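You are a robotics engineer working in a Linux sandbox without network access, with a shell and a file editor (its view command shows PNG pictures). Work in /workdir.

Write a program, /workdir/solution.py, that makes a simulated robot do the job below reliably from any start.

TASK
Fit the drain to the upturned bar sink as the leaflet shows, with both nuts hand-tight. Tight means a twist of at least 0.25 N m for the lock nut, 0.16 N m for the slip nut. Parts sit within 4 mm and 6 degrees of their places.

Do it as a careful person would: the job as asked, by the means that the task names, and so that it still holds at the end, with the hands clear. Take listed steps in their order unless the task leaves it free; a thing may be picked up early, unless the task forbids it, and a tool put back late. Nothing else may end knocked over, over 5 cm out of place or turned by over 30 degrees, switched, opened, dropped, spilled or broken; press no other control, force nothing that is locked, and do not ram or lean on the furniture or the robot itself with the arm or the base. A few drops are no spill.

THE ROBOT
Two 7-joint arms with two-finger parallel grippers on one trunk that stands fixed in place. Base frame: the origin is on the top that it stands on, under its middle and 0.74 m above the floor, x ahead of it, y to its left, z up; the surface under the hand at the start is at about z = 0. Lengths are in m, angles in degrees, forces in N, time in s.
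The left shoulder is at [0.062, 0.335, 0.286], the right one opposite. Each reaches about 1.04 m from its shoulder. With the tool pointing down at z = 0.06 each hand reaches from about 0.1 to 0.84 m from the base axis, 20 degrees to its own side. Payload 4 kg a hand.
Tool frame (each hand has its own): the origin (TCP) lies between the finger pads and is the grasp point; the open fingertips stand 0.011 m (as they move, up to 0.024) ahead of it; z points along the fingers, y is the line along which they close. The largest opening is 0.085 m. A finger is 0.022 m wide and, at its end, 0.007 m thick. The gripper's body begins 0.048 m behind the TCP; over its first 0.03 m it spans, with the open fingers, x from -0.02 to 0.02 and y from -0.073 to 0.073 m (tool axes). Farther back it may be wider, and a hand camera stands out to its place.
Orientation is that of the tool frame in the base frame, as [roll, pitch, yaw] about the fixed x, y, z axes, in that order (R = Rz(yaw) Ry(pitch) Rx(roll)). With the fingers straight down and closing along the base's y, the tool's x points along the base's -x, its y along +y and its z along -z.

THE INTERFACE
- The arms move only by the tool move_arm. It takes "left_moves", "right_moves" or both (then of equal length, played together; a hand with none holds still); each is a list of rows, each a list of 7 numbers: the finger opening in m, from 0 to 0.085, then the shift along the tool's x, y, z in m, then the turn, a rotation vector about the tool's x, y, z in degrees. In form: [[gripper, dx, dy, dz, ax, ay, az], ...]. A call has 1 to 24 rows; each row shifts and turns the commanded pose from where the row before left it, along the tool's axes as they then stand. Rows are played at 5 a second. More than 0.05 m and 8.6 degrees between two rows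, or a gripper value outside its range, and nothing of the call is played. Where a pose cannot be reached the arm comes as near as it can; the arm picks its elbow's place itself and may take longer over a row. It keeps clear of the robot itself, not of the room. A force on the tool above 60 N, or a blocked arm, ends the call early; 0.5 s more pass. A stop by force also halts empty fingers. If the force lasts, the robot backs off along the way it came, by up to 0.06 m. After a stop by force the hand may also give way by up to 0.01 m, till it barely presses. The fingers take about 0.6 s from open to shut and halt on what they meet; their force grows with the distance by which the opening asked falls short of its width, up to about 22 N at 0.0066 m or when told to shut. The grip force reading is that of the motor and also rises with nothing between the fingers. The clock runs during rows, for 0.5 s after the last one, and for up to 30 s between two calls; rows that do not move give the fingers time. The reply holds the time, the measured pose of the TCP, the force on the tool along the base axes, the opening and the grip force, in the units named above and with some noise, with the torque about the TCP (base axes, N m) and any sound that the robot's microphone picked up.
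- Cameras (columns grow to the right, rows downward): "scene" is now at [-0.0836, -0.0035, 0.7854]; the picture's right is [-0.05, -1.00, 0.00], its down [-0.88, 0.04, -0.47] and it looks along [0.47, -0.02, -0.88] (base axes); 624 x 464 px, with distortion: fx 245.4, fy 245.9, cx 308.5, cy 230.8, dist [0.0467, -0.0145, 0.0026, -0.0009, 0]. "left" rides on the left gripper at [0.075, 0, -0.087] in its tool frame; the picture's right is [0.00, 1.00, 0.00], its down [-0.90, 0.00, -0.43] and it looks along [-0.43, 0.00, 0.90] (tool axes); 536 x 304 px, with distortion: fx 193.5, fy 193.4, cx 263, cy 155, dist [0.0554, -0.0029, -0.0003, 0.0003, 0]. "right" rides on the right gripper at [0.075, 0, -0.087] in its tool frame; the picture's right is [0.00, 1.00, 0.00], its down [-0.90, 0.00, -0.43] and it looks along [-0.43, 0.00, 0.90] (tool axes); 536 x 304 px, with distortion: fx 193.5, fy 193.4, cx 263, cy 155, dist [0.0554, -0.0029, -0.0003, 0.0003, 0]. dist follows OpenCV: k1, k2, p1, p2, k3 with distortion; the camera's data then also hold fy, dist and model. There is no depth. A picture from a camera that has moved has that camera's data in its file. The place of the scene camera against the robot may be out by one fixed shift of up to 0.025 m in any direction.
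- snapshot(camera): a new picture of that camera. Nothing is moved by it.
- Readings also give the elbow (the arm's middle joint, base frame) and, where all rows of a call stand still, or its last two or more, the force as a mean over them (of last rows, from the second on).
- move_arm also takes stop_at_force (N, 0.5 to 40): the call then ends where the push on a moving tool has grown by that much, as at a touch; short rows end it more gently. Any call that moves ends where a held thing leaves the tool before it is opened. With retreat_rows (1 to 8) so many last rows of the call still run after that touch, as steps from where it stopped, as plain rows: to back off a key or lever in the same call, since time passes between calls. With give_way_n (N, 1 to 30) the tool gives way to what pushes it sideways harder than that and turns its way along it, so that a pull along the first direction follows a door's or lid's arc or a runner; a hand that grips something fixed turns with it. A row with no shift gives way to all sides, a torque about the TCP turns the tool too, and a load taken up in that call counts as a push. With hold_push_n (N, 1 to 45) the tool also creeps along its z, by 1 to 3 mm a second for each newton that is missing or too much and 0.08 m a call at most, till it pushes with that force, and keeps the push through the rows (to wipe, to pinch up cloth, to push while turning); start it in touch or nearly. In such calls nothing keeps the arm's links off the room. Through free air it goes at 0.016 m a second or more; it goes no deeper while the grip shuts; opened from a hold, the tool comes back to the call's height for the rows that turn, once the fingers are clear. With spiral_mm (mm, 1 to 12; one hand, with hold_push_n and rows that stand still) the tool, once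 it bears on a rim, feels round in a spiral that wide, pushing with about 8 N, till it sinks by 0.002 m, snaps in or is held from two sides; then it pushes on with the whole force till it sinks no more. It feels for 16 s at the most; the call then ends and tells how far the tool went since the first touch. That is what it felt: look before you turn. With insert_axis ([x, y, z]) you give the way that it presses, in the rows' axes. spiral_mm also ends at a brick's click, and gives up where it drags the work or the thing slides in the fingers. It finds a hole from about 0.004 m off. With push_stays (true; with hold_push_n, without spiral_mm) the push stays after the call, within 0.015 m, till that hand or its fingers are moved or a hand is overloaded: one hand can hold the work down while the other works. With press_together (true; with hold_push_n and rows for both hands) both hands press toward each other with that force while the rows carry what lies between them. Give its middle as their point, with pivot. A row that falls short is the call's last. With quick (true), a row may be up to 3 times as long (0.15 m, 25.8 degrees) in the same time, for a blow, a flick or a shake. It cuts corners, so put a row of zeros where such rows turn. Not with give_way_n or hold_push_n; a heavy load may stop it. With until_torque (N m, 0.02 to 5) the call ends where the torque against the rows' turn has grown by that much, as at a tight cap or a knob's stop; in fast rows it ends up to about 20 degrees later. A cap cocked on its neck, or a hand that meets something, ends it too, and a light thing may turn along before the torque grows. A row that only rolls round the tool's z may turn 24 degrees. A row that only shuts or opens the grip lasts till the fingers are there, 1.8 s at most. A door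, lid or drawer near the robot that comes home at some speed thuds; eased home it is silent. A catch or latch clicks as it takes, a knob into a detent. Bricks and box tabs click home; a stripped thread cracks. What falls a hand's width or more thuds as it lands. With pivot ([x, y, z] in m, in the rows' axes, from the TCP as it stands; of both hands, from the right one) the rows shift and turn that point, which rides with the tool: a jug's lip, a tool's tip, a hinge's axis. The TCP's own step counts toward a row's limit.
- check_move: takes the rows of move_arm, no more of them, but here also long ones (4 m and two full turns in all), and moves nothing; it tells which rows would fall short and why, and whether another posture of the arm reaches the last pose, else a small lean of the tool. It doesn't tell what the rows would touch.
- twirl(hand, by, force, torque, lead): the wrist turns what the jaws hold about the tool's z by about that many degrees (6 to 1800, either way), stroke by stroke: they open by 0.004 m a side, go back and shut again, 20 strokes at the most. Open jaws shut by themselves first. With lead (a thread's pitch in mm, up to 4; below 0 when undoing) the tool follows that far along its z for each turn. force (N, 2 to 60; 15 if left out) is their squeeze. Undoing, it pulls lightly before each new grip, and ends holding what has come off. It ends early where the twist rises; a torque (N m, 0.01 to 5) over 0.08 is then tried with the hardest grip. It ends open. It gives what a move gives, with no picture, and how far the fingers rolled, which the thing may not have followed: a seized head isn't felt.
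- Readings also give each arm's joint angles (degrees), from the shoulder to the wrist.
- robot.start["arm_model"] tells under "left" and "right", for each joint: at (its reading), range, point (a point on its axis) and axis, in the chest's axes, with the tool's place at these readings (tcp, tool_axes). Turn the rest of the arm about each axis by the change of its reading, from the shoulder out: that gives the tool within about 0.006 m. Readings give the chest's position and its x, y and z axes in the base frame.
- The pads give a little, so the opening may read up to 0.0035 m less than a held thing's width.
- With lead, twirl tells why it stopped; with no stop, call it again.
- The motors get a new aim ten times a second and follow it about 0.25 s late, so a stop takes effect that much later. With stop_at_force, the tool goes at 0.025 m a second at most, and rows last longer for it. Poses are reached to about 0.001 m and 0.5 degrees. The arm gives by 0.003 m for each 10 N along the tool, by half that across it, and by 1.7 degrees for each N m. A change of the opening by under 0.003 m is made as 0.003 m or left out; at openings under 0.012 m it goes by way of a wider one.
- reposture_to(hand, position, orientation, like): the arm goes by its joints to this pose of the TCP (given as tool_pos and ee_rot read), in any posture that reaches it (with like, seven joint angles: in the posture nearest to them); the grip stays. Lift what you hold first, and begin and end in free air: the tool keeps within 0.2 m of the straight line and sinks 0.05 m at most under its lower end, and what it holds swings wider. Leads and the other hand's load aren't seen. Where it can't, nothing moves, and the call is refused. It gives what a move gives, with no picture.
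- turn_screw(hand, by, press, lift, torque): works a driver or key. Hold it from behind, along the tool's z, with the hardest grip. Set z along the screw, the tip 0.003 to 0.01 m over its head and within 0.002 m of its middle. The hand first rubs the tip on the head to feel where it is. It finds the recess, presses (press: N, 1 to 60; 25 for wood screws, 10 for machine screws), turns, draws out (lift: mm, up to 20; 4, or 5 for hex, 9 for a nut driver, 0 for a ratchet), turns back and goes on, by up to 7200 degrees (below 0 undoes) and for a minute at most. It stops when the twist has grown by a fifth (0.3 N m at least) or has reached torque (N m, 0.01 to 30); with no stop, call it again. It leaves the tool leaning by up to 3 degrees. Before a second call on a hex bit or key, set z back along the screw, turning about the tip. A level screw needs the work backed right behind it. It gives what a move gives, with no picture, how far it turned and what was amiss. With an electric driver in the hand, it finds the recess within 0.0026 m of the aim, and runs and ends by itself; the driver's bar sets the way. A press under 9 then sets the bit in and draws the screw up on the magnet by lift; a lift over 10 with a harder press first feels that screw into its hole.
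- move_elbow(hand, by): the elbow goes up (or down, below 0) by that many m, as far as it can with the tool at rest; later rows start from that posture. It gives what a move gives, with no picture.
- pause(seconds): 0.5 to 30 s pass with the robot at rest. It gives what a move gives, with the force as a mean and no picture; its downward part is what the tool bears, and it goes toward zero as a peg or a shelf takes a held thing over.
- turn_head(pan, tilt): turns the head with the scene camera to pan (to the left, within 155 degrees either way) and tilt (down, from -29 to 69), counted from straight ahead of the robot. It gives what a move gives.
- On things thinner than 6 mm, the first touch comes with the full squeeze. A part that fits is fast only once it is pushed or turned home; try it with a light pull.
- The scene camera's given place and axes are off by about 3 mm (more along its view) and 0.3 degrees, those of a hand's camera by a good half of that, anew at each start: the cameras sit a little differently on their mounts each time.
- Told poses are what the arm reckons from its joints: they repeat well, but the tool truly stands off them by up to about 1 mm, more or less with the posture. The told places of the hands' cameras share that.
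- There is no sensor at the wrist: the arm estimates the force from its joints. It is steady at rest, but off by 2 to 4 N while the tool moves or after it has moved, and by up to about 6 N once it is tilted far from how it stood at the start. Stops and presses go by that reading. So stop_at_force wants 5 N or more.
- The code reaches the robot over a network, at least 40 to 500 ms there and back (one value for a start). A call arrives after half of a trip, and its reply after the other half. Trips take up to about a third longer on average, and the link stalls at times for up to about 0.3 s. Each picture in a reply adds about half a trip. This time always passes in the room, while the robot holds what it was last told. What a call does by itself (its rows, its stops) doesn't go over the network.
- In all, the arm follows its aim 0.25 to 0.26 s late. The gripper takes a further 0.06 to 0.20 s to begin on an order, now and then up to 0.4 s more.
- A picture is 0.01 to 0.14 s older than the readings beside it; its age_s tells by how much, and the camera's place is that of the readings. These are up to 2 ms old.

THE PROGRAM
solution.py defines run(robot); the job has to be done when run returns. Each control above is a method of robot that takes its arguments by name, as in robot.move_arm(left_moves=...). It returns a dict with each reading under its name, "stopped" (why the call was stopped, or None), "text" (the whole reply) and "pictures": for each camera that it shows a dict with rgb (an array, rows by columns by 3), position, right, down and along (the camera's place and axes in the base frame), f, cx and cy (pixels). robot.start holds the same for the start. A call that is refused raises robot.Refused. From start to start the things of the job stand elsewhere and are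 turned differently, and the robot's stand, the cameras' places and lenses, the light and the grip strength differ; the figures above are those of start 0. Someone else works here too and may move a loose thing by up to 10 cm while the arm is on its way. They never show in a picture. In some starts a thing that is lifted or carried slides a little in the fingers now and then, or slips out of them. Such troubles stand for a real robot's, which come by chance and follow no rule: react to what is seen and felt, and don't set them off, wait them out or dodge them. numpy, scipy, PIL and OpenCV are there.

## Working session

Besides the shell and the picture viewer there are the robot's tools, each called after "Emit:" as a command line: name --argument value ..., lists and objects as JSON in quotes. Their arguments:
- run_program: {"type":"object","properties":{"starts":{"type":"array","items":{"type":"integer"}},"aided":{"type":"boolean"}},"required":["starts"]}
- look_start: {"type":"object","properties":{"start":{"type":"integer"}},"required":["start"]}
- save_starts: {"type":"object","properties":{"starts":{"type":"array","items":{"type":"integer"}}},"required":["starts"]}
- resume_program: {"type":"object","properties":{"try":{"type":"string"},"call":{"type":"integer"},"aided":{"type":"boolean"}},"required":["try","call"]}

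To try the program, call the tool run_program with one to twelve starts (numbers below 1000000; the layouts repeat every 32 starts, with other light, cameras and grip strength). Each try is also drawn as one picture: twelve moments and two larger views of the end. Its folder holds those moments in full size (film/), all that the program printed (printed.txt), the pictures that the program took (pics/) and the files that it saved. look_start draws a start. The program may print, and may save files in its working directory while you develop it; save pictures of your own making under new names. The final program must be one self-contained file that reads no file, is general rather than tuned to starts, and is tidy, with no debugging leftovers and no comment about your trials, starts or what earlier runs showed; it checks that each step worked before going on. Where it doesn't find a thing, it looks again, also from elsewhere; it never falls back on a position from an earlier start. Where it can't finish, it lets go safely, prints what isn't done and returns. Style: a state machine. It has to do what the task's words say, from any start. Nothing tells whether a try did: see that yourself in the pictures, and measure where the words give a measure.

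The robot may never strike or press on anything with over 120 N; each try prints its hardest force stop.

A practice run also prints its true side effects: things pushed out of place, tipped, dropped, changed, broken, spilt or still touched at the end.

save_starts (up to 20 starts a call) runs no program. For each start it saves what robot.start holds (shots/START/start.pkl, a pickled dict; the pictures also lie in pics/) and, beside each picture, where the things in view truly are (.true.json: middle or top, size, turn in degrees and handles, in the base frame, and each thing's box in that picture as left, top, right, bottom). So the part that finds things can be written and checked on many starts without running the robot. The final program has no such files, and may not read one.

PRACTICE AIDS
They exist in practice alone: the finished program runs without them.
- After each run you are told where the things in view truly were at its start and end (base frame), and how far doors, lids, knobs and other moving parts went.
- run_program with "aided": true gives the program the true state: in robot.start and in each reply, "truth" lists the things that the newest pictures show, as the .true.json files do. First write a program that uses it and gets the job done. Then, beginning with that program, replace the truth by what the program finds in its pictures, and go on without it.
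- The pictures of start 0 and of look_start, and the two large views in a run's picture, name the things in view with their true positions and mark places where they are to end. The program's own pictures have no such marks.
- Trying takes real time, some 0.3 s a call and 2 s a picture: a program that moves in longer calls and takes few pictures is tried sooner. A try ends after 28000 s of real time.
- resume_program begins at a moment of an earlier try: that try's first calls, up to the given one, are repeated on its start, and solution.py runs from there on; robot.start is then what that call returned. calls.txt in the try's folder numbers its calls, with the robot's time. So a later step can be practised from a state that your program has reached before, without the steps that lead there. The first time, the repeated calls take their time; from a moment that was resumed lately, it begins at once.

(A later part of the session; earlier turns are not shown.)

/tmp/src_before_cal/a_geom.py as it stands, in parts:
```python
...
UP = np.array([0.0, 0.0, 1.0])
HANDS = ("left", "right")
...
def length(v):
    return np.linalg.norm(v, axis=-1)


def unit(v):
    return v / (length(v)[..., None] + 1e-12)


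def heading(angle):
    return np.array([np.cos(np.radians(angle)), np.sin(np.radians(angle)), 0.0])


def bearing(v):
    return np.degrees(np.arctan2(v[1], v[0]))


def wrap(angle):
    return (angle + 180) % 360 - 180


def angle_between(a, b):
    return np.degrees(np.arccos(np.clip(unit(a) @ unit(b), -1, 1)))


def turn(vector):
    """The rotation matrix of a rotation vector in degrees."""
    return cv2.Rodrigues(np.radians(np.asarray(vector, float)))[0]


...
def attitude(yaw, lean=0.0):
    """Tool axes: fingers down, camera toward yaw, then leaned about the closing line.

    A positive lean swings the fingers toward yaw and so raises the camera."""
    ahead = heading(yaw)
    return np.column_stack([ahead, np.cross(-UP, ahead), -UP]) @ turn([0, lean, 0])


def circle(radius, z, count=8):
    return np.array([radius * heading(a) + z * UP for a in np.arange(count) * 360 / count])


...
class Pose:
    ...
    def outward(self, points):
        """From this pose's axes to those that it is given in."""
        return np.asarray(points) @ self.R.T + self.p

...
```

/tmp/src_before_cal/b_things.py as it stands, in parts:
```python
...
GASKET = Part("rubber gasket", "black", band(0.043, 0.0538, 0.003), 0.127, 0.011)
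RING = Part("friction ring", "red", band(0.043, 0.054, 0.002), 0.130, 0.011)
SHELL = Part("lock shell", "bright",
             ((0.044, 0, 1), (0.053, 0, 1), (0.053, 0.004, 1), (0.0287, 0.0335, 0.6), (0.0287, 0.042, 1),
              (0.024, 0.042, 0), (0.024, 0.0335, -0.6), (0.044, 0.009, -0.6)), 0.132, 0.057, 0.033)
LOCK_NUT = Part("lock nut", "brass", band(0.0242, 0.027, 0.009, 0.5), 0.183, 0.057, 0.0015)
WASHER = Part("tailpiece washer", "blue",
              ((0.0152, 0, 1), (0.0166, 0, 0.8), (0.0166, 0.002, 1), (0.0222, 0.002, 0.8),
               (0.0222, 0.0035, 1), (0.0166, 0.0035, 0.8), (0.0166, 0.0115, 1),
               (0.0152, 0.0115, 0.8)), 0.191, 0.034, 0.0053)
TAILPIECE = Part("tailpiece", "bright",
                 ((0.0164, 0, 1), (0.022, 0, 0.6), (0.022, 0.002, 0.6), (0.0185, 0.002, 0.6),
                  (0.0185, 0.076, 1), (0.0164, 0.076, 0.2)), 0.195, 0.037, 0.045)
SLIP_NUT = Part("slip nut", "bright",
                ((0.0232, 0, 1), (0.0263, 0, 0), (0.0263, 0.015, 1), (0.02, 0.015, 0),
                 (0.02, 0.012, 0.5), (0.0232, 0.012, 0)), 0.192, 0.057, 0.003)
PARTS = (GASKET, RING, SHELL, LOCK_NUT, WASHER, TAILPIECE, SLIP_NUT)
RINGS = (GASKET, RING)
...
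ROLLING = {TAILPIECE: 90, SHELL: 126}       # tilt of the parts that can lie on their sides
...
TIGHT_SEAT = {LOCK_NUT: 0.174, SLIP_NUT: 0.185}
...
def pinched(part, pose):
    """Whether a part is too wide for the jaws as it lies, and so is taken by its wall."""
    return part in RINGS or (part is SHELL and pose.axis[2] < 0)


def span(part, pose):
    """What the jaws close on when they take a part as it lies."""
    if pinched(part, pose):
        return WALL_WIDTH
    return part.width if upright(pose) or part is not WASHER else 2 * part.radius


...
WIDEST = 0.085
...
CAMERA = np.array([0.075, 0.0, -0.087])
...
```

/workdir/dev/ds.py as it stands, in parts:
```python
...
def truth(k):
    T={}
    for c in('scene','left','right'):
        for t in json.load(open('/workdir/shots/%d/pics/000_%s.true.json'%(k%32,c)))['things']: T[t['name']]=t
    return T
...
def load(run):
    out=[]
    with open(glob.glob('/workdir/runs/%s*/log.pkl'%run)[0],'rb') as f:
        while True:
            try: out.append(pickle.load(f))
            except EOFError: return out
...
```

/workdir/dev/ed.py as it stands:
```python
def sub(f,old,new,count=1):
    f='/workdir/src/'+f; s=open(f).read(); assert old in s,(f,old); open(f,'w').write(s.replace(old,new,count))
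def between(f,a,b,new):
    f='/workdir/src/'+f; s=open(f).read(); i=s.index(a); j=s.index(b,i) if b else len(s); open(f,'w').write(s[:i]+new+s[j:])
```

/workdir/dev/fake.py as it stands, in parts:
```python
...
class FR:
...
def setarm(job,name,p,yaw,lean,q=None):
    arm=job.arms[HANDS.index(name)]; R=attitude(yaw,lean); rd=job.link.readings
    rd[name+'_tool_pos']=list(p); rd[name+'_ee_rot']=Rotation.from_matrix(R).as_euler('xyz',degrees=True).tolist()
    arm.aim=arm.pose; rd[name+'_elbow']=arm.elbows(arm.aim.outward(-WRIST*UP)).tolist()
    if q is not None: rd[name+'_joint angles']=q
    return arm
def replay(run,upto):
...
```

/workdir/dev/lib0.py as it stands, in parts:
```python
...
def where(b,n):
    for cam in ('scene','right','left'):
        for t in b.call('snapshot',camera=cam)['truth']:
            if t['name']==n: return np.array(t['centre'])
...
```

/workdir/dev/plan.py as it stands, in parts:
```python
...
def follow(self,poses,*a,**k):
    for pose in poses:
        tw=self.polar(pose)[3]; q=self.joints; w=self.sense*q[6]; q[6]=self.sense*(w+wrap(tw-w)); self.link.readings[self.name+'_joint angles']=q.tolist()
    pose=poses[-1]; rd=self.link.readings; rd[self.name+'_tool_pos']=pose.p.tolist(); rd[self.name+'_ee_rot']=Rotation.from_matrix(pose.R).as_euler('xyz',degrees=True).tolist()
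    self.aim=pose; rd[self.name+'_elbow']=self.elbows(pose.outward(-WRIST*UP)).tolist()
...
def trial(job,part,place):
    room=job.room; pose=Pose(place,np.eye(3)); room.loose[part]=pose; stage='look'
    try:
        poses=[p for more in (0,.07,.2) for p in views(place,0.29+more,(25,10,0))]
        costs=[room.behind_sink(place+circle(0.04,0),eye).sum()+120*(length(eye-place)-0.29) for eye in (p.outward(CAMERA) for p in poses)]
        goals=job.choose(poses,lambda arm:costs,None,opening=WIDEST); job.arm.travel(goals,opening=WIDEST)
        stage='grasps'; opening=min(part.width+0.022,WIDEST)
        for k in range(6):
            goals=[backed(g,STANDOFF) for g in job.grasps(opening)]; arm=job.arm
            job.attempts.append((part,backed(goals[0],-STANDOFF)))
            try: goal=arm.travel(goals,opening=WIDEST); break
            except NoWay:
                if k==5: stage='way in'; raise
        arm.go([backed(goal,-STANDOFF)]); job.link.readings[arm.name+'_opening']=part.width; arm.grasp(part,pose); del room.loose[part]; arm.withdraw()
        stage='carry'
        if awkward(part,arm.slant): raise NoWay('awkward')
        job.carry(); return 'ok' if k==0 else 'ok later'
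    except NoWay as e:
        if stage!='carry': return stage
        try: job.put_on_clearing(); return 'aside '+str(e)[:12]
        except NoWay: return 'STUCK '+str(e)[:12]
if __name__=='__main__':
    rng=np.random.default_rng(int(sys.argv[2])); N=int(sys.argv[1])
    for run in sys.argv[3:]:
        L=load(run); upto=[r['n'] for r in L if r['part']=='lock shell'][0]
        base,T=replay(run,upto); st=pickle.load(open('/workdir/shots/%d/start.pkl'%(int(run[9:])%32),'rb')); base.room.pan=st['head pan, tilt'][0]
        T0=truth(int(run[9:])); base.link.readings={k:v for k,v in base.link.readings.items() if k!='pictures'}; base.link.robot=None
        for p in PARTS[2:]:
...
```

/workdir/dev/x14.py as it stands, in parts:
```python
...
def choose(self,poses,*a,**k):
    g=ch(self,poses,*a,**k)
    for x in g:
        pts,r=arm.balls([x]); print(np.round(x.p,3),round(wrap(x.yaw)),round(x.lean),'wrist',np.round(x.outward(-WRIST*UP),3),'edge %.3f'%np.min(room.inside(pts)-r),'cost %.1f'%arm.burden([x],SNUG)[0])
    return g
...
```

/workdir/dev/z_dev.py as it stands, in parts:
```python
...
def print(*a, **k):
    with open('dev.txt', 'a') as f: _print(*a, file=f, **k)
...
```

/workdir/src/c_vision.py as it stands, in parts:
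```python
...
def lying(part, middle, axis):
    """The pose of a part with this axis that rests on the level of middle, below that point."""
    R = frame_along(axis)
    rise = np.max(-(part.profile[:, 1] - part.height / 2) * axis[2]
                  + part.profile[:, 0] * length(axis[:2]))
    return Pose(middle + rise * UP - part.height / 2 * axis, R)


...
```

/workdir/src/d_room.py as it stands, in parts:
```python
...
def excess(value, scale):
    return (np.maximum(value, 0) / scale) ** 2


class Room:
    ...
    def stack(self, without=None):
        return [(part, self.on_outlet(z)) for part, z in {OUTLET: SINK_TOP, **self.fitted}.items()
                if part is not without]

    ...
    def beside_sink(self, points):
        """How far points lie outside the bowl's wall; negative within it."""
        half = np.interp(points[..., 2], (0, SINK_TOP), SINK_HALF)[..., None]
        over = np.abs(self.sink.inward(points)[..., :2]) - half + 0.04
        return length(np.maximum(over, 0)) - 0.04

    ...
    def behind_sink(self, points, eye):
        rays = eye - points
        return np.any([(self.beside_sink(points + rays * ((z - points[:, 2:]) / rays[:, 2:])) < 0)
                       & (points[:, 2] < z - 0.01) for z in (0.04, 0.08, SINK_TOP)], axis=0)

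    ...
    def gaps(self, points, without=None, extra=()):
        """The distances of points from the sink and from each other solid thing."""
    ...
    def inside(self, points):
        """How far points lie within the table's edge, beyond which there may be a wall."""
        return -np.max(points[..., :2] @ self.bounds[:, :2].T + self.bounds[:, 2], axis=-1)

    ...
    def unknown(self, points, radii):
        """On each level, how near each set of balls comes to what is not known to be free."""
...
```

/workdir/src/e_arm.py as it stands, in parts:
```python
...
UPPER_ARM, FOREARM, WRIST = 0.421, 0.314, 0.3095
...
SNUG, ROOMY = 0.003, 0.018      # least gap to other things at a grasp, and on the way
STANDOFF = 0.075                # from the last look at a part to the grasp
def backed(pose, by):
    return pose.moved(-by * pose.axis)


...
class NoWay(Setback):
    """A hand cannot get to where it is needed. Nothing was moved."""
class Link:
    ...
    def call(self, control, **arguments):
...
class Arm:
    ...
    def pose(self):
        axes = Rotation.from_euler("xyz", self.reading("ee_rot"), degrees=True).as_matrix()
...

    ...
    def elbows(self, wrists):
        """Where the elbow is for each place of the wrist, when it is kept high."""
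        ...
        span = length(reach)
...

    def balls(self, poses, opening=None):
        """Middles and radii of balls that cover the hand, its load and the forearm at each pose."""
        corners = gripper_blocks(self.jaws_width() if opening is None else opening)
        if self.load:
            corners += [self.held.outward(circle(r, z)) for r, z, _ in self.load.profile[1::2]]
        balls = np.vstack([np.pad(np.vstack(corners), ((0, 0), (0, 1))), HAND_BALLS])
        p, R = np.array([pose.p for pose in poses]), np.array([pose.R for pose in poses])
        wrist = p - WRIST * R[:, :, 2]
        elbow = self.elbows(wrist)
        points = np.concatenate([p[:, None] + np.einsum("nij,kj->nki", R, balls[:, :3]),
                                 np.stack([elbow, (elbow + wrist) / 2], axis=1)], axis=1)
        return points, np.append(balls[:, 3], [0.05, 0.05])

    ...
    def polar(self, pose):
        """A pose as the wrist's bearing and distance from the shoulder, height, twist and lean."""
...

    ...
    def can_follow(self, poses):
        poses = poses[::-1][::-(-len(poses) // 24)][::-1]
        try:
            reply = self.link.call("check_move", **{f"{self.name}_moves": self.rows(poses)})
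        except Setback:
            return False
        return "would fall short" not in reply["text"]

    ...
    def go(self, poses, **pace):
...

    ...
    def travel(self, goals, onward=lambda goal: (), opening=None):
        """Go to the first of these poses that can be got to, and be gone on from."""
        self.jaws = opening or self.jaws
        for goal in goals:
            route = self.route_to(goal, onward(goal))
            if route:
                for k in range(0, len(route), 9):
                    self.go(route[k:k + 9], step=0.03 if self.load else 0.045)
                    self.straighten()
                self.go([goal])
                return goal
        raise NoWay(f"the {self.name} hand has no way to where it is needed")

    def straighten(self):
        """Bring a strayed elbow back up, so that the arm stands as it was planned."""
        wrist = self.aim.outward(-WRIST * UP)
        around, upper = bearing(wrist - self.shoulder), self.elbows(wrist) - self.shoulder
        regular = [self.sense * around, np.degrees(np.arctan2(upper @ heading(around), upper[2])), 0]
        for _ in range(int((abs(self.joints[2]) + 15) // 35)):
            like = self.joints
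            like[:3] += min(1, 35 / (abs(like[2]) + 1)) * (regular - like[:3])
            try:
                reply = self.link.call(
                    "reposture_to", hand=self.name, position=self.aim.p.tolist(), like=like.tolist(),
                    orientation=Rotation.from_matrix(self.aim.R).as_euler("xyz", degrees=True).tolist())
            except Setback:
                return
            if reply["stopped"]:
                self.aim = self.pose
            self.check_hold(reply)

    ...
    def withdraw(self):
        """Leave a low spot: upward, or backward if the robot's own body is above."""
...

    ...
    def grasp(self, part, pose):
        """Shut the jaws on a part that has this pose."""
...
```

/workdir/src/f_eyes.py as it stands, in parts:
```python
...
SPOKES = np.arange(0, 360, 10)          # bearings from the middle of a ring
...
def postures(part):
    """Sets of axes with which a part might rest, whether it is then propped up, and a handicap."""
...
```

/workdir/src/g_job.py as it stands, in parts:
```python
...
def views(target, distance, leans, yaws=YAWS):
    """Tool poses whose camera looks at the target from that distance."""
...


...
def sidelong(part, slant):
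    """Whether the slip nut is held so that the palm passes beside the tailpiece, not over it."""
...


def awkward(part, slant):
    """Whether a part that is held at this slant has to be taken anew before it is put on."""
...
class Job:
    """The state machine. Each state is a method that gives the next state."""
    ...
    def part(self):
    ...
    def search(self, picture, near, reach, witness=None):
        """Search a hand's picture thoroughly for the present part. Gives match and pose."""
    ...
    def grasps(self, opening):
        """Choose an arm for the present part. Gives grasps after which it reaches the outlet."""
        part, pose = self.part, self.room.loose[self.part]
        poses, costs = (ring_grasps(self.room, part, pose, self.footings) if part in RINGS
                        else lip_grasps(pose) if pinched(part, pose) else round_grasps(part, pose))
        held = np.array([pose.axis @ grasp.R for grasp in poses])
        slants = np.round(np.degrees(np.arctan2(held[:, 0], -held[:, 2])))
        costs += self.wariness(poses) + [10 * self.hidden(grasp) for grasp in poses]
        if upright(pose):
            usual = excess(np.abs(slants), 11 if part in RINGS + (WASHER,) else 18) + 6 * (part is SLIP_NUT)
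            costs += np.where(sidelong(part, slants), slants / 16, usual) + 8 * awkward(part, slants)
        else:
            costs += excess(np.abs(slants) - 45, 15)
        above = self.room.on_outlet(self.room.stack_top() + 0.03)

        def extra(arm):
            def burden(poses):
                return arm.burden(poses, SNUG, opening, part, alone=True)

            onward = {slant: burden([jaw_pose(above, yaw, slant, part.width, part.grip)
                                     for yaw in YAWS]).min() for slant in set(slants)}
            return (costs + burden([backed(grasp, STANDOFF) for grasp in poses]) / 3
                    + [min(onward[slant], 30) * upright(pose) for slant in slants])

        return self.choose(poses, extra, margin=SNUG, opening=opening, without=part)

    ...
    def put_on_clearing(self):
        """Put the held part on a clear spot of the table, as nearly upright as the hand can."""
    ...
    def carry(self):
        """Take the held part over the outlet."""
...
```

```bash
cd /workdir/dev; cat > x17.py <<'E'
from fake import *
job=Job(FR())
def postures_(self, poses):
    p, R = np.array([pose.p for pose in poses]), np.array([pose.R for pose in poses])
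    wrist = p - WRIST * R[:, :, 2]
    elbow, out = self.elbows(wrist), unit((wrist - self.shoulder) * [1, 1, 0])
    upper, fore, side = unit(elbow - self.shoulder), unit(wrist - elbow), np.cross(UP, out)
    forearm = np.stack([np.cross(side, fore), side, fore], axis=1)
    roll, bend, twist = Rotation.from_matrix(forearm @ R * [-1, -1, 1]).as_euler("ZYZ", degrees=True).T
    lift, flex = (np.degrees(np.arctan2(np.sum(v * out, axis=1), v[:, 2])) for v in (upper, fore))
    return np.column_stack([self.sense * bearing(out.T), lift, 0 * lift, (flex - lift) % 360, -self.sense * roll, bend, -self.sense * twist])
D=[]
for f in sorted(glob.glob('/workdir/runs/0[4-9]*/dev.txt')):
    for l in open(f):
        m=re.search(r'(\d+) (left|right) travel \[(.*?)\] yaw (\S+) lean (\S+) q (\[.*\])',l)
        if m:
            arm=job.arms[HANDS.index(m.group(2))]; q=np.array(eval(m.group(6))); pose=Pose(np.array(m.group(3).split(),float),attitude(float(m.group(4)),float(m.group(5))))
            r=postures_(arm,[pose])[0]; D.append((q,r,pose.lean))
            if q[5]<15 or abs(q[4])>120 or abs(q[2])>25: print(f.split('/')[3],m.group(1),m.group(2),pose.p,round(pose.lean),q,np.round(r).astype(int))
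Q=np.array([d[0] for d in D]);R=np.array([d[1] for d in D]);L=np.array([d[2] for d in D])
k=np.abs(Q[:,2])<2; print(k.sum(),np.percentile(np.abs(wrap(Q-R))[k],[50,99],axis=0).round(1))
print(np.percentile(np.abs(R[:,4]),[50,90,95,98,99,99.5]).round(), np.percentile(R[:,5],[0,0.5,1,5]).round())
E
python3 x17.py
```

```text
040_start27 150 right [ 0.273 -0.389  0.175] 0 [ 11  -1  27 136   1  45  31] [-15   0   0 135   0  45  30]
040_start29 478 right [ 0.33  -0.443  0.06 ] 60 [-103   65  -38  130  -33   31  153] [ -75   55    0  131  -63   57 -174]
040_start31 94 left [0.141 0.127 0.175] 0 [ 39   0 -29 135   0  45 -68] [ 68   0   0 136   0  45 -68]
040_start31 114 right [0.386 0.122 0.256] 25 [ 23  34 -32  79  -7  61  71] [ 41  31   0  80 -27  66  86]
040_start31 300 left [ 0.29  -0.167  0.088] 60 [ 15  65 -37  90 -36  48 127] [ 36  58   0  91 -66  69 146]
041_start29 55 right [ 0.431 -0.482  0.06 ] 60 [-103   77  -56  129  -30    6  134] [ -64   55    0  130  -89   60 -174]
041_start29 79 right [ 0.362 -0.544  0.06 ] 60 [-122   79  -57  134  -43    2  150] [ -81   56    0  136  -90   59 -167]
041_start29 129 right [ 0.462 -0.186  0.104] 17 [-10  36 -26 105  -3  43  96] [  8  33   0 107 -24  45 115]
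041_start29 479 right [ 0.472 -0.196  0.099] 24 [-18  40 -30 104  -7  44 104] [  2  36   0 105 -31  49 126]
043_start7 186 right [ 0.362 -0.008  0.15 ] 19 [ 96  28  33 128  66  23 -54] [ 40  20   0 119 -22  26  48]
044_start7 98 right [0.358 0.032 0.091] 62 [  64   56  -28  130  108   85 -175] [ 85  51   0 131 106  63 178]
044_start7 595 left [0.275 0.25  0.175] 0 [ 58   0  39 135   0  45  70] [ 20   1   0 134   0  45  70]
044_start7 660 left [-0.095 -0.205  0.179] 25 [  88   50  -60   86   68   80 -115] [119  35   0  88  30  54 -92]
044_start7 686 left [ 0.597 -0.05   0.179] 25 [ 57  42  26  77  -2  44 -39] [ 43  41   0  76  23  46 -57]
044_start7 877 right [0.424 0.115 0.101] -65 [  6  65 -28  85 -48  57 -46] [ 22  61   0  85 -69  74 -35]
046_start28 330 right [ 0.544 -0.223  0.087] 75 [-66  92 -65 117 -31   8 137] [ -24   62    0  119  -96   75 -179]
046_start28 373 right [ 0.496 -0.276  0.086] 61 [  -6   56   33  136 -105   90  176] [ -29   52    0  137 -110   64 -170]
048_start47 348 right [ 0.393 -0.419  0.084] 58 [-81  56 -32 122 -41  42 158] [-57  50   0 120 -58  63 170]
049_start48 393 left [-0.057  0.45   0.238] 0 [-98 -19  26 134   9  64 103] [-134  -15    0  133    0   63  119]
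049_start48 442 right [ 0.608 -0.124  0.076] 60 [  17   53   17  126 -141   66  166] [   6   52    0  126 -145   58  179]
049_start48 502 right [ 0.608 -0.125  0.075] 60 [  17   53   19  124 -136   67  164] [   4   52    0  124 -139   57  177]
049_start48 566 right [ 0.617 -0.116  0.087] -50 [   8   45    3  118 -127   39  -21] [   7   45    0  118 -129   37  -18]
049_start48 615 right [ 0.609 -0.124  0.077] 60 [   4   52    4  122 -131   58  172] [   2   52    0  122 -132   56  175]
049_start48 619 right [ 0.609 -0.124  0.075] 60 [   6   52    6  122 -131   60  171] [   2   53    0  122 -132   56  175]
049_start48 714 right [ 0.609 -0.123  0.075] 60 [   4   52    4  121 -129   58  172] [   1   53    0  121 -130   56  174]
049_start48 794 right [ 0.61  -0.124  0.077] 60 [-33  67 -49 118  26 -25  44] [   0   52    0  120 -126   55  172]
049_start63 261 left [ 0.303 -0.181  0.088] 60 [ 25  69 -29  68 -30  72 124] [ 38  65   0  69 -54  83 138]
052_start48 32 left [ 0.378 -0.316  0.083] 40 [ 33  67 -39  61  -4  44  76] [ 49  61   0  62 -49  54 100]
053_start50 280 left [ 0.319 -0.451  0.078] 60 [ 43  72 -35  68 -72  16 130] [ 58  67   0  66 -94  40 123]
053_start50 331 left [ 0.099 -0.14   0.083] 40 [ 42  44 -40 134  -7 -24  46] [  72   35    0  136 -140   33  171]
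053_start54 285 right [ 0.06 -0.66  0.38] 0 [-62   2  29  92  -1  87   2] [-90   2   0  91   0  87   0]
053_start54 337 left [ 0.216 -0.418  0.072] 66 [ 60  63 -18  95  20 -39   9] [  71   61    0   96 -156   45  170]
053_start54 376 right [ 0.136 -0.131  0.175] 0 [ 39  -1 -29 136   0  45  -8] [ 69  -1   0 136   0  45  -9]
053_start54 391 left [ 0.127 -0.123  0.083] 40 [ 35  44 -43 136  -4 -22  48] [  66   35    0  137 -133   34  171]
053_start55 332 right [ 0.32  -0.515  0.083] 40 [-100   43  -38  134  -41   22  138] [-73  35   0 135 -66  43 166]
053_start55 563 right [ 0.362 -0.353  0.06 ] 60 [-88  67 -42 131 -32  25 148] [ -57   55    0  132  -67   57 -172]
053_start55 787 left [ 0.216 -0.305  0.179] 25 [ 52  55 -33  55   2  70  78] [ 65  51   0  55 -26  73  93]
053_start55 876 left [ 0.215 -0.306  0.179] 25 [ 53  55 -31  54   0  70  79] [ 65  51   0  55 -26  73  93]
053_start57 30 left [0.285 0.368 0.175] 0 [ 18   0  29 135   0  45  -4] [-10   1   0 134   0  45  -5]
053_start60 364 left [0.293 0.48  0.181] 10 [ -6   0  31 135  -6  36  27] [-37   0   0 134  -6  36  27]
053_start60 559 right [ 0.397 -0.411  0.083] 40 [  52   42   44  134   41   18 -131] [  21   36    0  133   71   42 -163]
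053_start62 347 right [ 0.487 -0.439  0.083] 40 [-75  51 -52 128 -33   0 104] [-39  37   0 129 -93  37 157]
053_start62 363 right [ 0.353 -0.034  0.322] 40 [ 34  -1 -32 119  45  44 -79] [ 68  -2   0 120  46  45 -81]
053_start64 320 right [ 0.52  -0.291  0.083] 40 [  59   45   43  123   50   13 -122] [  29   38    0  122   81   39 -149]
085_start67 117 right [ 0.047 -0.546  0.175] 0 [-66  -2  27 137   1  45 -12] [-93  -1   0 136   0  45 -12]
085_start67 291 right [ 0.289 -0.692  0.083] 40 [-120   52  -54  131  -36   -4  106] [-83  36   0 132 -97  37 161]
085_start67 312 right [ 0.356 -0.235  0.321] 40 [-104   34 -118  125    1   44   49] [-21  -9   0 126 -45  64 102]
085_start70 302 left [ 0.089 -0.147  0.083] 40 [  82   35   11  135 -135   36  162] [  74   35    0  135 -142   32  171]
085_start71 239 left [ 0.263 -0.232  0.256] 25 [ 97  38  28  71   7  65 -70] [ 82  36   0  71  26  68 -83]
085_start71 322 right [ 0.125 -0.114  0.175] 0 [ 47   1 -26 134   1  45 -58] [ 73   1   0 135   0  45 -58]
085_start72 306 right [ 0.277 -0.699  0.083] 40 [-122   50  -52  130  -14    0   86] [-86  36   0 131 -93  37 160]
085_start72 327 right [ 0.357 -0.235  0.321] 40 [-104   34 -117  125    0   44   50] [-21  -9   0 126 -45  64 102]
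085_start73 469 right [0.307 0.013 0.083] 40 [ 101   39   26  126   66   25 -144] [  82   37    0  126   78   41 -154]
085_start74 506 right [ 0.06 -0.66  0.38] 0 [-64   2  27  92  -1  87   2] [-90   2   0  91   0  87   0]
086_start57 34 left [ 0.374 -0.36   0.083] 40 [ 36  66 -40  65   7  31  52] [ 54  59   0  66 -52  40  88]
088_start74 32 right [ 0.431 -0.332  0.083] 40 [  60   41   39  132   51   20 -138] [  32   36    0  131   73   42 -160]
091_start77 433 left [ 0.283 -0.363  0.083] 40 [ 45  62 -29  67 -17  37  77] [ 58  59   0  68 -52  46  97]
091_start78 294 right [ 0.399 -0.475  0.083] 40 [-87  45 -44 134 -60  12 143] [-56  35   0 135 -83  40 165]
091_start78 308 right [ 0.36  -0.038  0.321] 40 [ -7  -1 -28 119 -46  46  82] [ 22  -1   0 119 -46  45  82]
091_start80 447 right [ 0.06 -0.66  0.38] 0 [-57   2  35  92  -1  87   2] [-90   2   0  91   0  87   0]
091_start82 306 left [ 0.265 -0.456  0.075] 65 [ 89  64  12  84 -30 -31   4] [  83   64    0   84  143   36 -159]
091_start82 363 left [ 0.101 -0.141  0.083] 40 [ 42  44 -40 134  -6 -24  45] [  72   35    0  135 -139   33  170]
091_start83 278 right [ 0.499 -0.321  0.088] 60 [  82   73   66  132   24   -2 -116] [ 39  50   0 131  97  60 179]
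091_start85 315 right [ 0.624 -0.276  0.06 ] 60 [  48   69   31   75   31   64 -126] [  32   66    0   74   58   77 -141]
091_start86 341 left [ 0.126 -0.123  0.083] 40 [  70   35    6  137 -130   37  166] [  66   35    0  137 -133   34  171]
290 [[0.5 0.2 1.  0.3 0.3 0.3 0.3]
 [2.  0.8 1.  0.9 1.6 0.9 1.5]]
[ 0. 26. 41. 58. 72. 97.] [22. 35. 36. 39.]
```

```bash
cd /workdir/dev; cat ed.py; cp -r ../src /workdir/dev/src_v1; cat > e.py <<'E'
from ed import *
F='e_arm.py'
sub(F,'''    def balls(self, poses, opening=None):''','''    def postures(self, poses):
        """The joint angles for each tool pose, with the elbow high and the wrist bent forward."""
        p, R = np.array([pose.p for pose in poses]), np.array([pose.R for pose in poses])
        wrist = p - WRIST * R[:, :, 2]
        elbow, out = self.elbows(wrist), unit((wrist - self.shoulder) * [1, 1, 0])
        upper, fore, side = unit(elbow - self.shoulder), unit(wrist - elbow), np.cross(UP, out)
        tool = np.stack([np.cross(side, fore), side, fore], axis=1) @ R * [-1, -1, 1]
        roll, twist = bearing(tool[:, :, 2].T), bearing((tool[:, 2] * [-1, 1, 1]).T)
        lift, drop = (bearing([v[:, 2], np.sum(v * out, axis=1)]) for v in (upper, fore))
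        return np.column_stack([self.sense * bearing(out.T), lift, 0 * lift, (drop - lift) % 360,
                                -self.sense * roll, angle_between(tool[:, :, 2], UP), -self.sense * twist])

    def balls(self, poses, opening=None):''')
E
python3 e.py; cat > x17.py <<'E'
from fake import *
job=Job(FR())
D=[]
for f in sorted(glob.glob('/workdir/runs/0[4-9]*/dev.txt')):
    for l in open(f):
        m=re.search(r'(\d+) (left|right) travel \[(.*?)\] yaw (\S+) lean (\S+) q (\[.*\])',l)
        if m:
            arm=job.arms[HANDS.index(m.group(2))]; q=np.array(eval(m.group(6))); pose=Pose(np.array(m.group(3).split(),float),attitude(float(m.group(4)),float(m.group(5))))
            r=arm.postures([pose])[0]; D.append((q,r,pose.lean,arm.polar(pose)[3]*arm.sense))
Q=np.array([d[0] for d in D]);R=np.array([d[1] for d in D]);L=np.array([d[2] for d in D]);T=np.array([d[3] for d in D])
k=np.abs(Q[:,2])<2; print(k.sum(),np.percentile(np.abs(wrap(Q-R))[k],[50,99],axis=0).round(1))
for lo,hi in ((0,15),(15,30),(30,45),(45,90)):
    k=(np.abs(L)>=lo)&(np.abs(L)<hi); print(lo,hi,k.sum(),'|q7|-|twist|',np.percentile(np.abs(R[k,6])-np.abs(T[k]),[0,5,50,95,100]).round(),'q7',np.percentile(np.abs(R[k,6]),[50,75,90,100]).round(),'q5',np.percentile(np.abs(R[k,4]),[50,75,90,100]).round())
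for lo in range(60,180,15):
    k=(np.abs(R[:,6])>=lo)&(np.abs(R[:,6])<lo+15); print(lo,k.sum(),'q3',np.percentile(np.abs(Q[k,2]),[50,90,100]),'flips',(Q[k,5]<10).sum())
E
python3 x17.py
```

```text
def sub(f,old,new,count=1):
    f='/workdir/src/'+f; s=open(f).read(); assert old in s,(f,old); open(f,'w').write(s.replace(old,new,count))
def between(f,a,b,new):
    f='/workdir/src/'+f; s=open(f).read(); i=s.index(a); j=s.index(b,i) if b else len(s); open(f,'w').write(s[:i]+new+s[j:])
290 [[0.5 0.2 1.  0.3 0.3 0.3 0.3]
 [2.  0.8 1.  0.9 1.6 0.9 1.5]]
0 15 3524 |q7|-|twist| [-15.  -4.  -0.   2.  10.] q7 [ 27.  60.  76. 150.] q5 [ 0.  3.  9. 21.]
15 30 791 |q7|-|twist| [-36.  -9.   9.  23. 101.] q7 [ 49.  82.  94. 155.] q5 [ 21.  26.  29. 104.]
30 45 132 |q7|-|twist| [-41.  -8.  29.  92. 140.] q7 [103. 143. 165. 171.] q5 [ 46.  60.  77. 142.]
45 90 139 |q7|-|twist| [-124.  -46.  -23.  123.  151.] q7 [ 57. 142. 172. 179.] q5 [ 58.  63. 100. 156.]
60 455 q3 [ 8. 16. 39.] flips 0
75 531 q3 [ 9. 18. 40.] flips 0
90 181 q3 [  9.  18. 118.] flips 0
105 54 q3 [ 9.5 18.  26. ] flips 0
120 38 q3 [13. 19. 35.] flips 0
135 29 q3 [14.  29.4 43. ] flips 0
150 27 q3 [13.  47.2 54. ] flips 4
165 34 q3 [17.5 53.9 66. ] flips 9
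```

```bash
cd /workdir/dev; cat > plan2.py <<'E'
"""planner Monte Carlo incl. odd postures: plan2.py N seed runs..."""
from plan import *
import plan
TRACE=[]
def follow2(self,poses,*a,**k):
    TRACE.extend(self.postures(poses)); follow(self,poses)
Arm.follow=follow2
Arm.feel_toward=lambda s,g,**k:(s.follow([g]),False)[1]
def trial2(job,part,pose):
    room=job.room; room.loose[part]=pose; place=pose.p*[1,1,0]; stage='look'
    job.footings=np.zeros(len(SPOKES))
    try:
        poses=[p for more in (0,.07,.2) for p in views(place,0.29+more,(25,10,0))]
        costs=[room.behind_sink(place+circle(0.04,0),eye).sum()+120*(length(eye-place)-0.29) for eye in (p.outward(CAMERA) for p in poses)]
        goals=job.choose(poses,lambda arm:costs,None,opening=WIDEST); job.arm.travel(goals,opening=WIDEST)
        stage='grasps'; opening=0.032 if pinched(part,pose) else min(span(part,pose)+0.022,WIDEST)
        for k in range(6):
            goals=[backed(g,STANDOFF) for g in job.grasps(opening)]; arm=job.arm
            job.attempts.append((part,backed(goals[0],-STANDOFF)))
            try: goal=arm.travel(goals,opening=WIDEST); break
            except NoWay:
                if k==5: stage='way in'; raise
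        arm.go([backed(goal,-STANDOFF)]); job.link.readings[arm.name+'_opening']=span(part,pose); arm.grasp(part,pose); del room.loose[part]; arm.withdraw()
        stage='carry'
        if awkward(part,arm.slant): raise NoWay('awkward')
        job.carry(); return 'ok side' if sidelong(part,arm.slant) else 'ok'
    except NoWay as e:
        if stage!='carry': return 'FAIL '+stage
        try:
            job.put_on_clearing(); t=angle_between(room.loose[part].axis,UP); return 'aside %s'%('up' if t<25 else 'tilt')
        except NoWay: return 'FAIL stuck'
KINDS=[(SLIP_NUT,'up'),(SLIP_NUT,'down'),(WASHER,'down'),(TAILPIECE,'side'),(RING,'up'),(GASKET,'up'),(SHELL,'down'),(SHELL,'side'),(LOCK_NUT,'up')]
def one(a):
    run,N,seed=a; rng=np.random.default_rng(seed+int(run[9:]))
    L=load(run); upto=[r['n'] for r in L if r['part']=='lock shell'][0]
    base,T=replay(run,upto); st=pickle.load(open('/workdir/shots/%d/start.pkl'%(int(run[9:])%32),'rb')); base.room.pan=st['head pan, tilt'][0]
    T0=truth(int(run[9:])); base.link.readings={k:v for k,v in base.link.readings.items() if k!='pictures'}; base.link.robot=None
    for p in PARTS:
        t=T0.get(p.name) or T0.get('flanged '+p.name) or T.get(p.name)
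        if t: base.room.loose[p]=Pose(np.array([*t['centre'][:2],0.]),np.eye(3))
    base.room.fitted={}
    for a,s in zip(base.arms,(1,-1)): setarm(base,a.name,a.shoulder*[1,1,0]+[0.2,0.2*s,0.38],45*s,0,[0]*7)
    out=[]
    for i in range(N):
        job=copy.deepcopy(base,{id(p):p for p in PARTS}); part,kind=KINDS[i%len(KINDS)]; room=job.room
        for p in PARTS[:PARTS.index(part)]: room.fitted[p]=TIGHT_SEAT.get(p,p.seat); job.tight.add(p); room.loose.pop(p,None)
        if part not in room.loose: continue
        at=room.loose.pop(part).p
        for _ in range(200):
            s=rng.uniform(0,0.8)*(kind!='up' or part in RINGS)
            place=(at*(1-s)+s*room.sink.p*[1,1,0])+rng.uniform(0.0,0.1)*heading(rng.uniform(0,360))
            if room.gaps(place[None]+0.01*UP).min()>part.radius+0.02 and room.inside(place)>0.06 and room.beside_sink(place)>part.radius+0.04 and room.unknown(place[None,None],np.zeros(1))[0,0]>part.radius+0.01: break
        else: continue
        axis={'up':UP,'down':-UP}.get(kind); 
        if axis is None: axis=turn(ROLLING[part]*heading(rng.uniform(0,360)))@UP
        TRACE.clear(); r=trial2(job,part,lying(part,place,axis)); Q=np.abs(np.array(TRACE or [[0,0,0,0,0,90,0]]))
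        out.append((part.name+' '+kind,r,Q[:,4].max(),Q[:,5].min(),Q[:,6].max(),run,np.round(place,3)))
    return out
if __name__=='__main__':
    from multiprocessing import Pool
    runs=[r for r in RUNS if r[:3]=='091']
    with Pool(os.cpu_count()) as P: R=sum(P.map(one,[(r,int(sys.argv[1]),int(sys.argv[2])) for r in runs]),[])
    pickle.dump(R,open('/tmp/plan2.pkl','wb'))
    for k in dict.fromkeys(r[0] for r in R):
        X=[r for r in R if r[0]==k]; A=np.array([r[2:5] for r in X])
        print('%-22s'%k,len(X),'q7>150: %d >165: %d  q5>120: %d  bend<20: %d'%((A[:,2]>150).sum(),(A[:,2]>165).sum(),(A[:,0]>120).sum(),(A[:,1]<20).sum()),dict(Counter(r[1] for r in X)))
E
nproc; export OMP_NUM_THREADS=1 OPENBLAS_NUM_THREADS=1; time python3 plan2.py 45 1
```

```text
2
slip nut up            60 q7>150: 31 >165: 28  q5>120: 5  bend<20: 2 {'ok side': 58, 'ok': 2}
slip nut down          60 q7>150: 49 >165: 34  q5>120: 12  bend<20: 3 {'aside tilt': 60}
tailpiece washer down  60 q7>150: 43 >165: 36  q5>120: 11  bend<20: 5 {'aside tilt': 60}
tailpiece side         60 q7>150: 32 >165: 26  q5>120: 14  bend<20: 4 {'aside up': 46, 'aside tilt': 11, 'ok': 2, 'FAIL grasps': 1}
lock shell down        60 q7>150: 37 >165: 34  q5>120: 20  bend<20: 11 {'aside tilt': 60}
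lock shell side        60 q7>150: 1 >165: 0  q5>120: 6  bend<20: 1 {'aside tilt': 54, 'FAIL stuck': 1, 'FAIL grasps': 5}
lock nut up            60 q7>150: 0 >165: 0  q5>120: 0  bend<20: 0 {'ok': 60}
rubber gasket up       11 q7>150: 0 >165: 0  q5>120: 0  bend<20: 0 {'ok': 11}
friction ring up       5 q7>150: 3 >165: 3  q5>120: 0  bend<20: 0 {'ok': 5}
real	3m0.907s
user	5m39.586s
sys	0m1.333s
```

```bash
cd /workdir/dev; cat > e.py <<'E'
from ed import *
F='e_arm.py'
between(F,'''        p, R = np.array([pose.p for pose in poses]), np.array([pose.R for pose in poses])
        wrist = p - WRIST * R[:, :, 2]
        reach, elbow =''','''        points, radii = self.balls(poses, opening)''','''        span = length(np.array([pose.p - WRIST * pose.axis for pose in poses]) - self.shoulder)
        around, *_, roll, bend, twist = np.abs(self.postures(poses).T)
        # Near a joint's limit, or with a straight wrist, the arm would swing its elbow aside.
        strain = (excess(0.30 - span, 0.025) + excess(span - 0.65, 0.04) + excess(bend - 95, 12)
                  + excess(35 - bend, 7) + excess(roll - 100, 15) + excess(twist - 135, 10)
                  + excess(twist - 80, 35) * (not passing))

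''')
between(F,'''        cost = (excess(0.30 - span''','''    def jaws_width''','''        cost = strain + excess(0.03 - gaps, 0.012).sum(axis=0) + doubt * (5 if passing else 1)
        fits = ((span > 0.258) & (span < 0.718) & (around < 165) & (bend < 113) & ((twist < 170) | passing)
                & (gaps.min(axis=0) > margin) & (over_table > margin)
                & (to_unknown.min(axis=0) > margin - 0.008))
        return np.where(fits, cost, np.inf)

''')
E
python3 e.py; export OMP_NUM_THREADS=1 OPENBLAS_NUM_THREADS=1; time python3 plan2.py 45 1
```

```text
slip nut up            60 q7>150: 0 >165: 0  q5>120: 0  bend<20: 0 {'ok side': 37, 'ok': 23}
slip nut down          60 q7>150: 16 >165: 7  q5>120: 3  bend<20: 1 {'aside tilt': 60}
tailpiece washer down  60 q7>150: 22 >165: 9  q5>120: 0  bend<20: 0 {'aside tilt': 60}
tailpiece side         60 q7>150: 5 >165: 5  q5>120: 0  bend<20: 1 {'aside up': 48, 'aside tilt': 11, 'FAIL grasps': 1}
lock shell down        60 q7>150: 6 >165: 1  q5>120: 2  bend<20: 0 {'aside tilt': 58, 'FAIL grasps': 1, 'FAIL way in': 1}
lock shell side        60 q7>150: 1 >165: 0  q5>120: 3  bend<20: 1 {'aside tilt': 55, 'FAIL stuck': 1, 'FAIL grasps': 4}
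lock nut up            60 q7>150: 0 >165: 0  q5>120: 0  bend<20: 0 {'ok': 60}
rubber gasket up       11 q7>150: 0 >165: 0  q5>120: 0  bend<20: 0 {'ok': 11}
friction ring up       5 q7>150: 0 >165: 0  q5>120: 0  bend<20: 0 {'ok': 5}
real	3m26.662s
user	6m31.678s
sys	0m1.402s
```

```bash
cd /workdir/dev; cat > e.py <<'E'
from ed import *
F='e_arm.py'
between(F,'''                for k in range(0, len(route), 9):''','''                self.go([goal])
                return goal''','''                rolls = np.abs(wrap(np.diff(self.postures([self.aim] + route)[:, 4])))
                legs = np.cumsum(np.maximum(rolls / 45, 1 / 9)).astype(int)
                for leg in np.unique(legs):
                    self.go([route[k] for k in np.flatnonzero(legs == leg)],
                            step=0.03 if self.load else 0.045)
                    self.straighten()
''')
between(F,'''        """Bring a strayed elbow back up''','''            try:
                reply = self.link.call(
                    "reposture_to"''','''        """Bring a strayed elbow back up, so that the arm stands as it was planned.

        A wrist that is bent backward comes right by itself, unless the forearm has rolled over."""
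        start, planned = self.joints, self.postures([self.aim])[0]
        strayed = abs(start[2]) > 20 if start[5] > 0 else abs(start[4]) > 90
        if not strayed or abs(planned[6] - start[6]) > 270:
            return
        for like in np.linspace(start, planned, int(np.abs(planned - start).max() // 35) + 2)[1:]:
''')
sub('g_job.py','''+ 6 * (part is SLIP_NUT)''','''+ 20 * (part is SLIP_NUT)''')
E
python3 e.py; sed -n '/def travel/,/def feel_toward/p' ../src/e_arm.py; sed -i 's/^KINDS=\(.*\)$/KINDS=\1\nif os.environ.get("K"): KINDS=[KINDS[int(k)] for k in os.environ["K"]]/' plan2.py;  export OMP_NUM_THREADS=1 OPENBLAS_NUM_THREADS=1; time K=0 python3 plan2.py 10 1
```

```text
    def travel(self, goals, onward=lambda goal: (), opening=None):
        """Go to the first of these poses that can be got to, and be gone on from."""
        self.jaws = opening or self.jaws
        for goal in goals:
            route = self.route_to(goal, onward(goal))
            if route:
                rolls = np.abs(wrap(np.diff(self.postures([self.aim] + route)[:, 4])))
                legs = np.cumsum(np.maximum(rolls / 45, 1 / 9)).astype(int)
                for leg in np.unique(legs):
                    self.go([route[k] for k in np.flatnonzero(legs == leg)],
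                            step=0.03 if self.load else 0.045)
                    self.straighten()
                self.go([goal])
                return goal
        raise NoWay(f"the {self.name} hand has no way to where it is needed")

    def straighten(self):
        """Bring a strayed elbow back up, so that the arm stands as it was planned.

        A wrist that is bent backward comes right by itself, unless the forearm has rolled over."""
        start, planned = self.joints, self.postures([self.aim])[0]
        strayed = abs(start[2]) > 20 if start[5] > 0 else abs(start[4]) > 90
        if not strayed or abs(planned[6] - start[6]) > 270:
            return
        for like in np.linspace(start, planned, int(np.abs(planned - start).max() // 35) + 2)[1:]:
            try:
                reply = self.link.call(
                    "reposture_to", hand=self.name, position=self.aim.p.tolist(), like=like.tolist(),
                    orientation=Rotation.from_matrix(self.aim.R).as_euler("xyz", degrees=True).tolist())
            except Setback:
                return
            if reply["stopped"]:
                self.aim = self.pose
            self.check_hold(reply)

    def feel_toward(self, goal, force=8.0, step=0.005):
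slip nut up            120 q7>150: 9 >165: 0  q5>120: 0  bend<20: 3 {'ok side': 109, 'ok': 11}
real	0m45.039s
user	1m27.580s
sys	0m0.826s
```

```bash
cd /workdir/runs; for f in */dev.txt; do awk -v F=${f%%/*} '/^== (lower|slip_over) \[slip nut\]/{m=$2} m && /^== (tighten_slip_nut|fetch|find|recover|set_aside)/{printf "%s:%s:%s ", substr(F,1,3), m, $2; m=""}' $f; done | tr ' ' '\n' | awk -F: '{k=($1<"030"?"early":$1<"054"?"mid":"late") " " $2 " " $3; c[k]++} END{for(k in c) print k,c[k]}' | sort
cd ../dev; cat > x18.py <<'E'
from plan2 import *
import plan2
ch=Job.choose
def choose(self,poses,extra=lambda arm:0.0,arms=None,margin=ROOMY,**c):
    if c.get('without') is SLIP_NUT:
        L=np.array([round(p.lean) for p in poses]); s=sidelong(SLIP_NUT,L); B=[]
        for arm in self.arms:
            cost=arm.burden(poses,margin,alone=True,**c)+extra(arm); k=np.argmin(np.where(s,cost,1e9)); j=np.argmin(np.where(~s,cost,1e9))
            B.append((cost[k],arm.name,np.round(poses[k].p,2),L[k],arm.postures([poses[k]])[0].round(),cost[j].round(1)))
        b=min(B,key=rating)
        if b[0]>16: print('%.1f'%b[0],*b[1:])
    return ch(self,poses,extra,arms,margin,**c)
Job.choose=choose
plan2.KINDS[:]=KINDS[:1]
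for r in [r for r in RUNS if r[:3]=='091']: one((r,10,1))
E
python3 x18.py
```

```text
late slip_over recover 1
late slip_over tighten_slip_nut 17
26.4 right [ 0.31 -0.28  0.03] 40 [-14.  49.   0. 116. -25.  54. 170.] 21.8
19.9 right [ 0.37 -0.3   0.03] 40 [-19.  50.   0. 109. -30.  57. 164.] 20.8
19.7 right [ 0.37 -0.28  0.03] 40 [-17.  50.   0. 110. -32.  56. 163.] 21.0
18.2 left [ 0.2  -0.53  0.02] 48 [ 69.  81.   0.  32. -53.  46.  82.] 41.8
inf left [ 0.09 -0.2   0.02] -48 [ 64.  65.   0.  74. -44.  74. -38.] 21.1
inf left [ 0.09 -0.16  0.02] -48 [ 62.  62.   0.  82. -44.  71. -33.] 20.0
inf left [ 0.14 -0.23  0.02] -48 [ 61.  71.   0.  58. -41.  82. -44.] 26.2
17.8 left [ 0.08 -0.15  0.03] 40 [ 101.   66.    0.   64.   21.   86. -154.] 20.0
inf left [ 0.1  -0.17  0.02] -48 [ 62.  63.   0.  79. -43.  72. -35.] 20.0
21.4 left [ 0.14 -0.11  0.03] 40 [  99.   58.    0.   85.   32.   69. -150.] 20.2
19.1 left [ 0.13 -0.14  0.03] 40 [ 71.  68.   0.  57. -16.  92. 159.] 20.0
17.8 left [ 0.12 -0.13  0.03] 40 [ 72.  66.   0.  63. -17.  88. 160.] 20.1
inf left [ 0.16 -0.17  0.02] -48 [ 56.  65.   0.  72. -39.  78. -35.] 20.0
17.7 left [ 0.17 -0.19  0.03] 40 [  99.   56.    0.   88.   50.   56. -136.] 20.0
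```

```bash
cd /workdir/runs; ls */dev.txt | wc -l; for f in $(grep -l "slip nut\]" */dev.txt); do echo -n "${f%%/*}: "; grep -E "^== .*\[slip nut\]" $f | awk '{printf "%s ", $2}' | cut -c1-150; done | tail -75
```

```text
115
039_start25: find fetch pick place check tighten_slip_nut 
039_start26: find fetch pick recover find fetch pick place check tighten_slip_nut 
040_start22: find fetch pick place recover find fetch pick recover find fetch pick place check tighten_slip_nut 
040_start27: find fetch pick place check tighten_slip_nut 
040_start30: find fetch pick place check tighten_slip_nut 
040_start31: find fetch pick place check tighten_slip_nut 
042_start29: find fetch pick place recover find fetch pick place recover find fetch pick place recover check find fetch pick pick set_aside check find fetch pick p
043_start2: find fetch pick place recover find fetch pick place check tighten_slip_nut 
046_start26: find fetch pick place check tighten_slip_nut 
046_start28: find fetch pick place check tighten_slip_nut 
046_start29: find fetch pick place check tighten_slip_nut 
046_start32: find fetch pick place check tighten_slip_nut recover tighten_slip_nut recover tighten_slip_nut 
046_start36: find fetch pick place check tighten_slip_nut 
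046_start37: find fetch pick place check tighten_slip_nut 
047_start32: survey check tighten_slip_nut 
048_start33: find fetch pick place check tighten_slip_nut 
048_start34: find fetch pick place recover find fetch pick pick set_aside check find fetch pick place check tighten_slip_nut 
048_start40: find fetch pick place check tighten_slip_nut 
048_start43: find fetch pick place check tighten_slip_nut 
048_start45: find fetch pick place check tighten_slip_nut 
048_start47: find fetch pick place recover check tighten_slip_nut 
049_start35: find fetch pick pick place check tighten_slip_nut 
049_start38: find fetch pick place check tighten_slip_nut 
049_start39: find fetch pick place check tighten_slip_nut 
049_start41: find fetch pick place check tighten_slip_nut 
049_start42: find fetch pick place check tighten_slip_nut 
049_start44: find fetch pick place check tighten_slip_nut 
049_start46: find fetch pick place check tighten_slip_nut 
049_start48: find fetch pick place check 
049_start49: find fetch pick place check tighten_slip_nut 
049_start52: find fetch pick place check tighten_slip_nut 
049_start56: find fetch pick place check tighten_slip_nut 
049_start63: find fetch pick place check tighten_slip_nut 
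052_start48: survey find fetch pick place check tighten_slip_nut 
053_start50: find fetch pick place check find fetch pick place check tighten_slip_nut 
053_start51: find fetch pick place check tighten_slip_nut 
053_start53: find fetch pick place recover set_aside check find fetch pick place check tighten_slip_nut 
053_start54: find fetch pick place check tighten_slip_nut 
053_start55: find fetch pick place recover set_aside recover find fetch pick pick pick set_aside check find fetch pick place check 
053_start57: find fetch pick place check tighten_slip_nut 
053_start58: find fetch pick find fetch pick place recover set_aside check find fetch pick place check 
053_start59: find fetch pick place check tighten_slip_nut 
053_start60: find fetch pick place check tighten_slip_nut 
053_start61: find fetch pick place check find fetch pick recover check tighten_slip_nut 
053_start62: find fetch pick place recover set_aside check find fetch pick place check tighten_slip_nut 
053_start64: find fetch pick place check tighten_slip_nut 
085_start65: find fetch pick place check tighten_slip_nut 
085_start66: find fetch pick place check tighten_slip_nut 
085_start67: find fetch pick place check tighten_slip_nut 
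085_start68: find fetch pick place check tighten_slip_nut 
085_start69: find fetch pick place check tighten_slip_nut 
085_start70: find fetch pick place check tighten_slip_nut 
085_start71: find fetch pick place check tighten_slip_nut 
085_start72: find fetch pick place check tighten_slip_nut 
085_start73: find fetch pick place set_aside check find fetch pick place set_aside check find fetch pick place check tighten_slip_nut 
085_start74: find fetch pick place recover set_aside check find fetch pick place check tighten_slip_nut 
085_start75: find fetch pick place check tighten_slip_nut 
085_start76: find fetch pick place set_aside check find fetch pick place set_aside check find fetch pick recover find fetch pick place check find fetch pick recove
086_start57: survey find fetch pick carry slip_over check tighten_slip_nut 
087_start73: survey find fetch pick carry slip_over check tighten_slip_nut 
088_start74: survey find fetch pick carry slip_over check tighten_slip_nut 
089_start76: survey find fetch pick carry slip_over recover set_aside check fetch pick pick carry slip_over check tighten_slip_nut 
090_start76: survey find fetch pick carry slip_over check tighten_slip_nut 
091_start77: find fetch pick carry slip_over check tighten_slip_nut 
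091_start78: find fetch pick carry slip_over check tighten_slip_nut 
091_start79: find fetch pick carry slip_over check tighten_slip_nut 
091_start80: find fetch pick carry slip_over check tighten_slip_nut 
091_start81: find fetch pick carry slip_over check tighten_slip_nut 
091_start82: find fetch pick carry slip_over check tighten_slip_nut 
091_start83: find fetch pick carry slip_over check tighten_slip_nut 
091_start85: find fetch pick carry slip_over check tighten_slip_nut 
091_start86: find fetch pick carry slip_over check tighten_slip_nut 
091_start87: find fetch pick carry recover find fetch pick carry slip_over check tighten_slip_nut 
091_start88: find fetch pick carry slip_over check tighten_slip_nut 
092_start84: find fetch pick carry slip_over check tighten_slip_nut 
```

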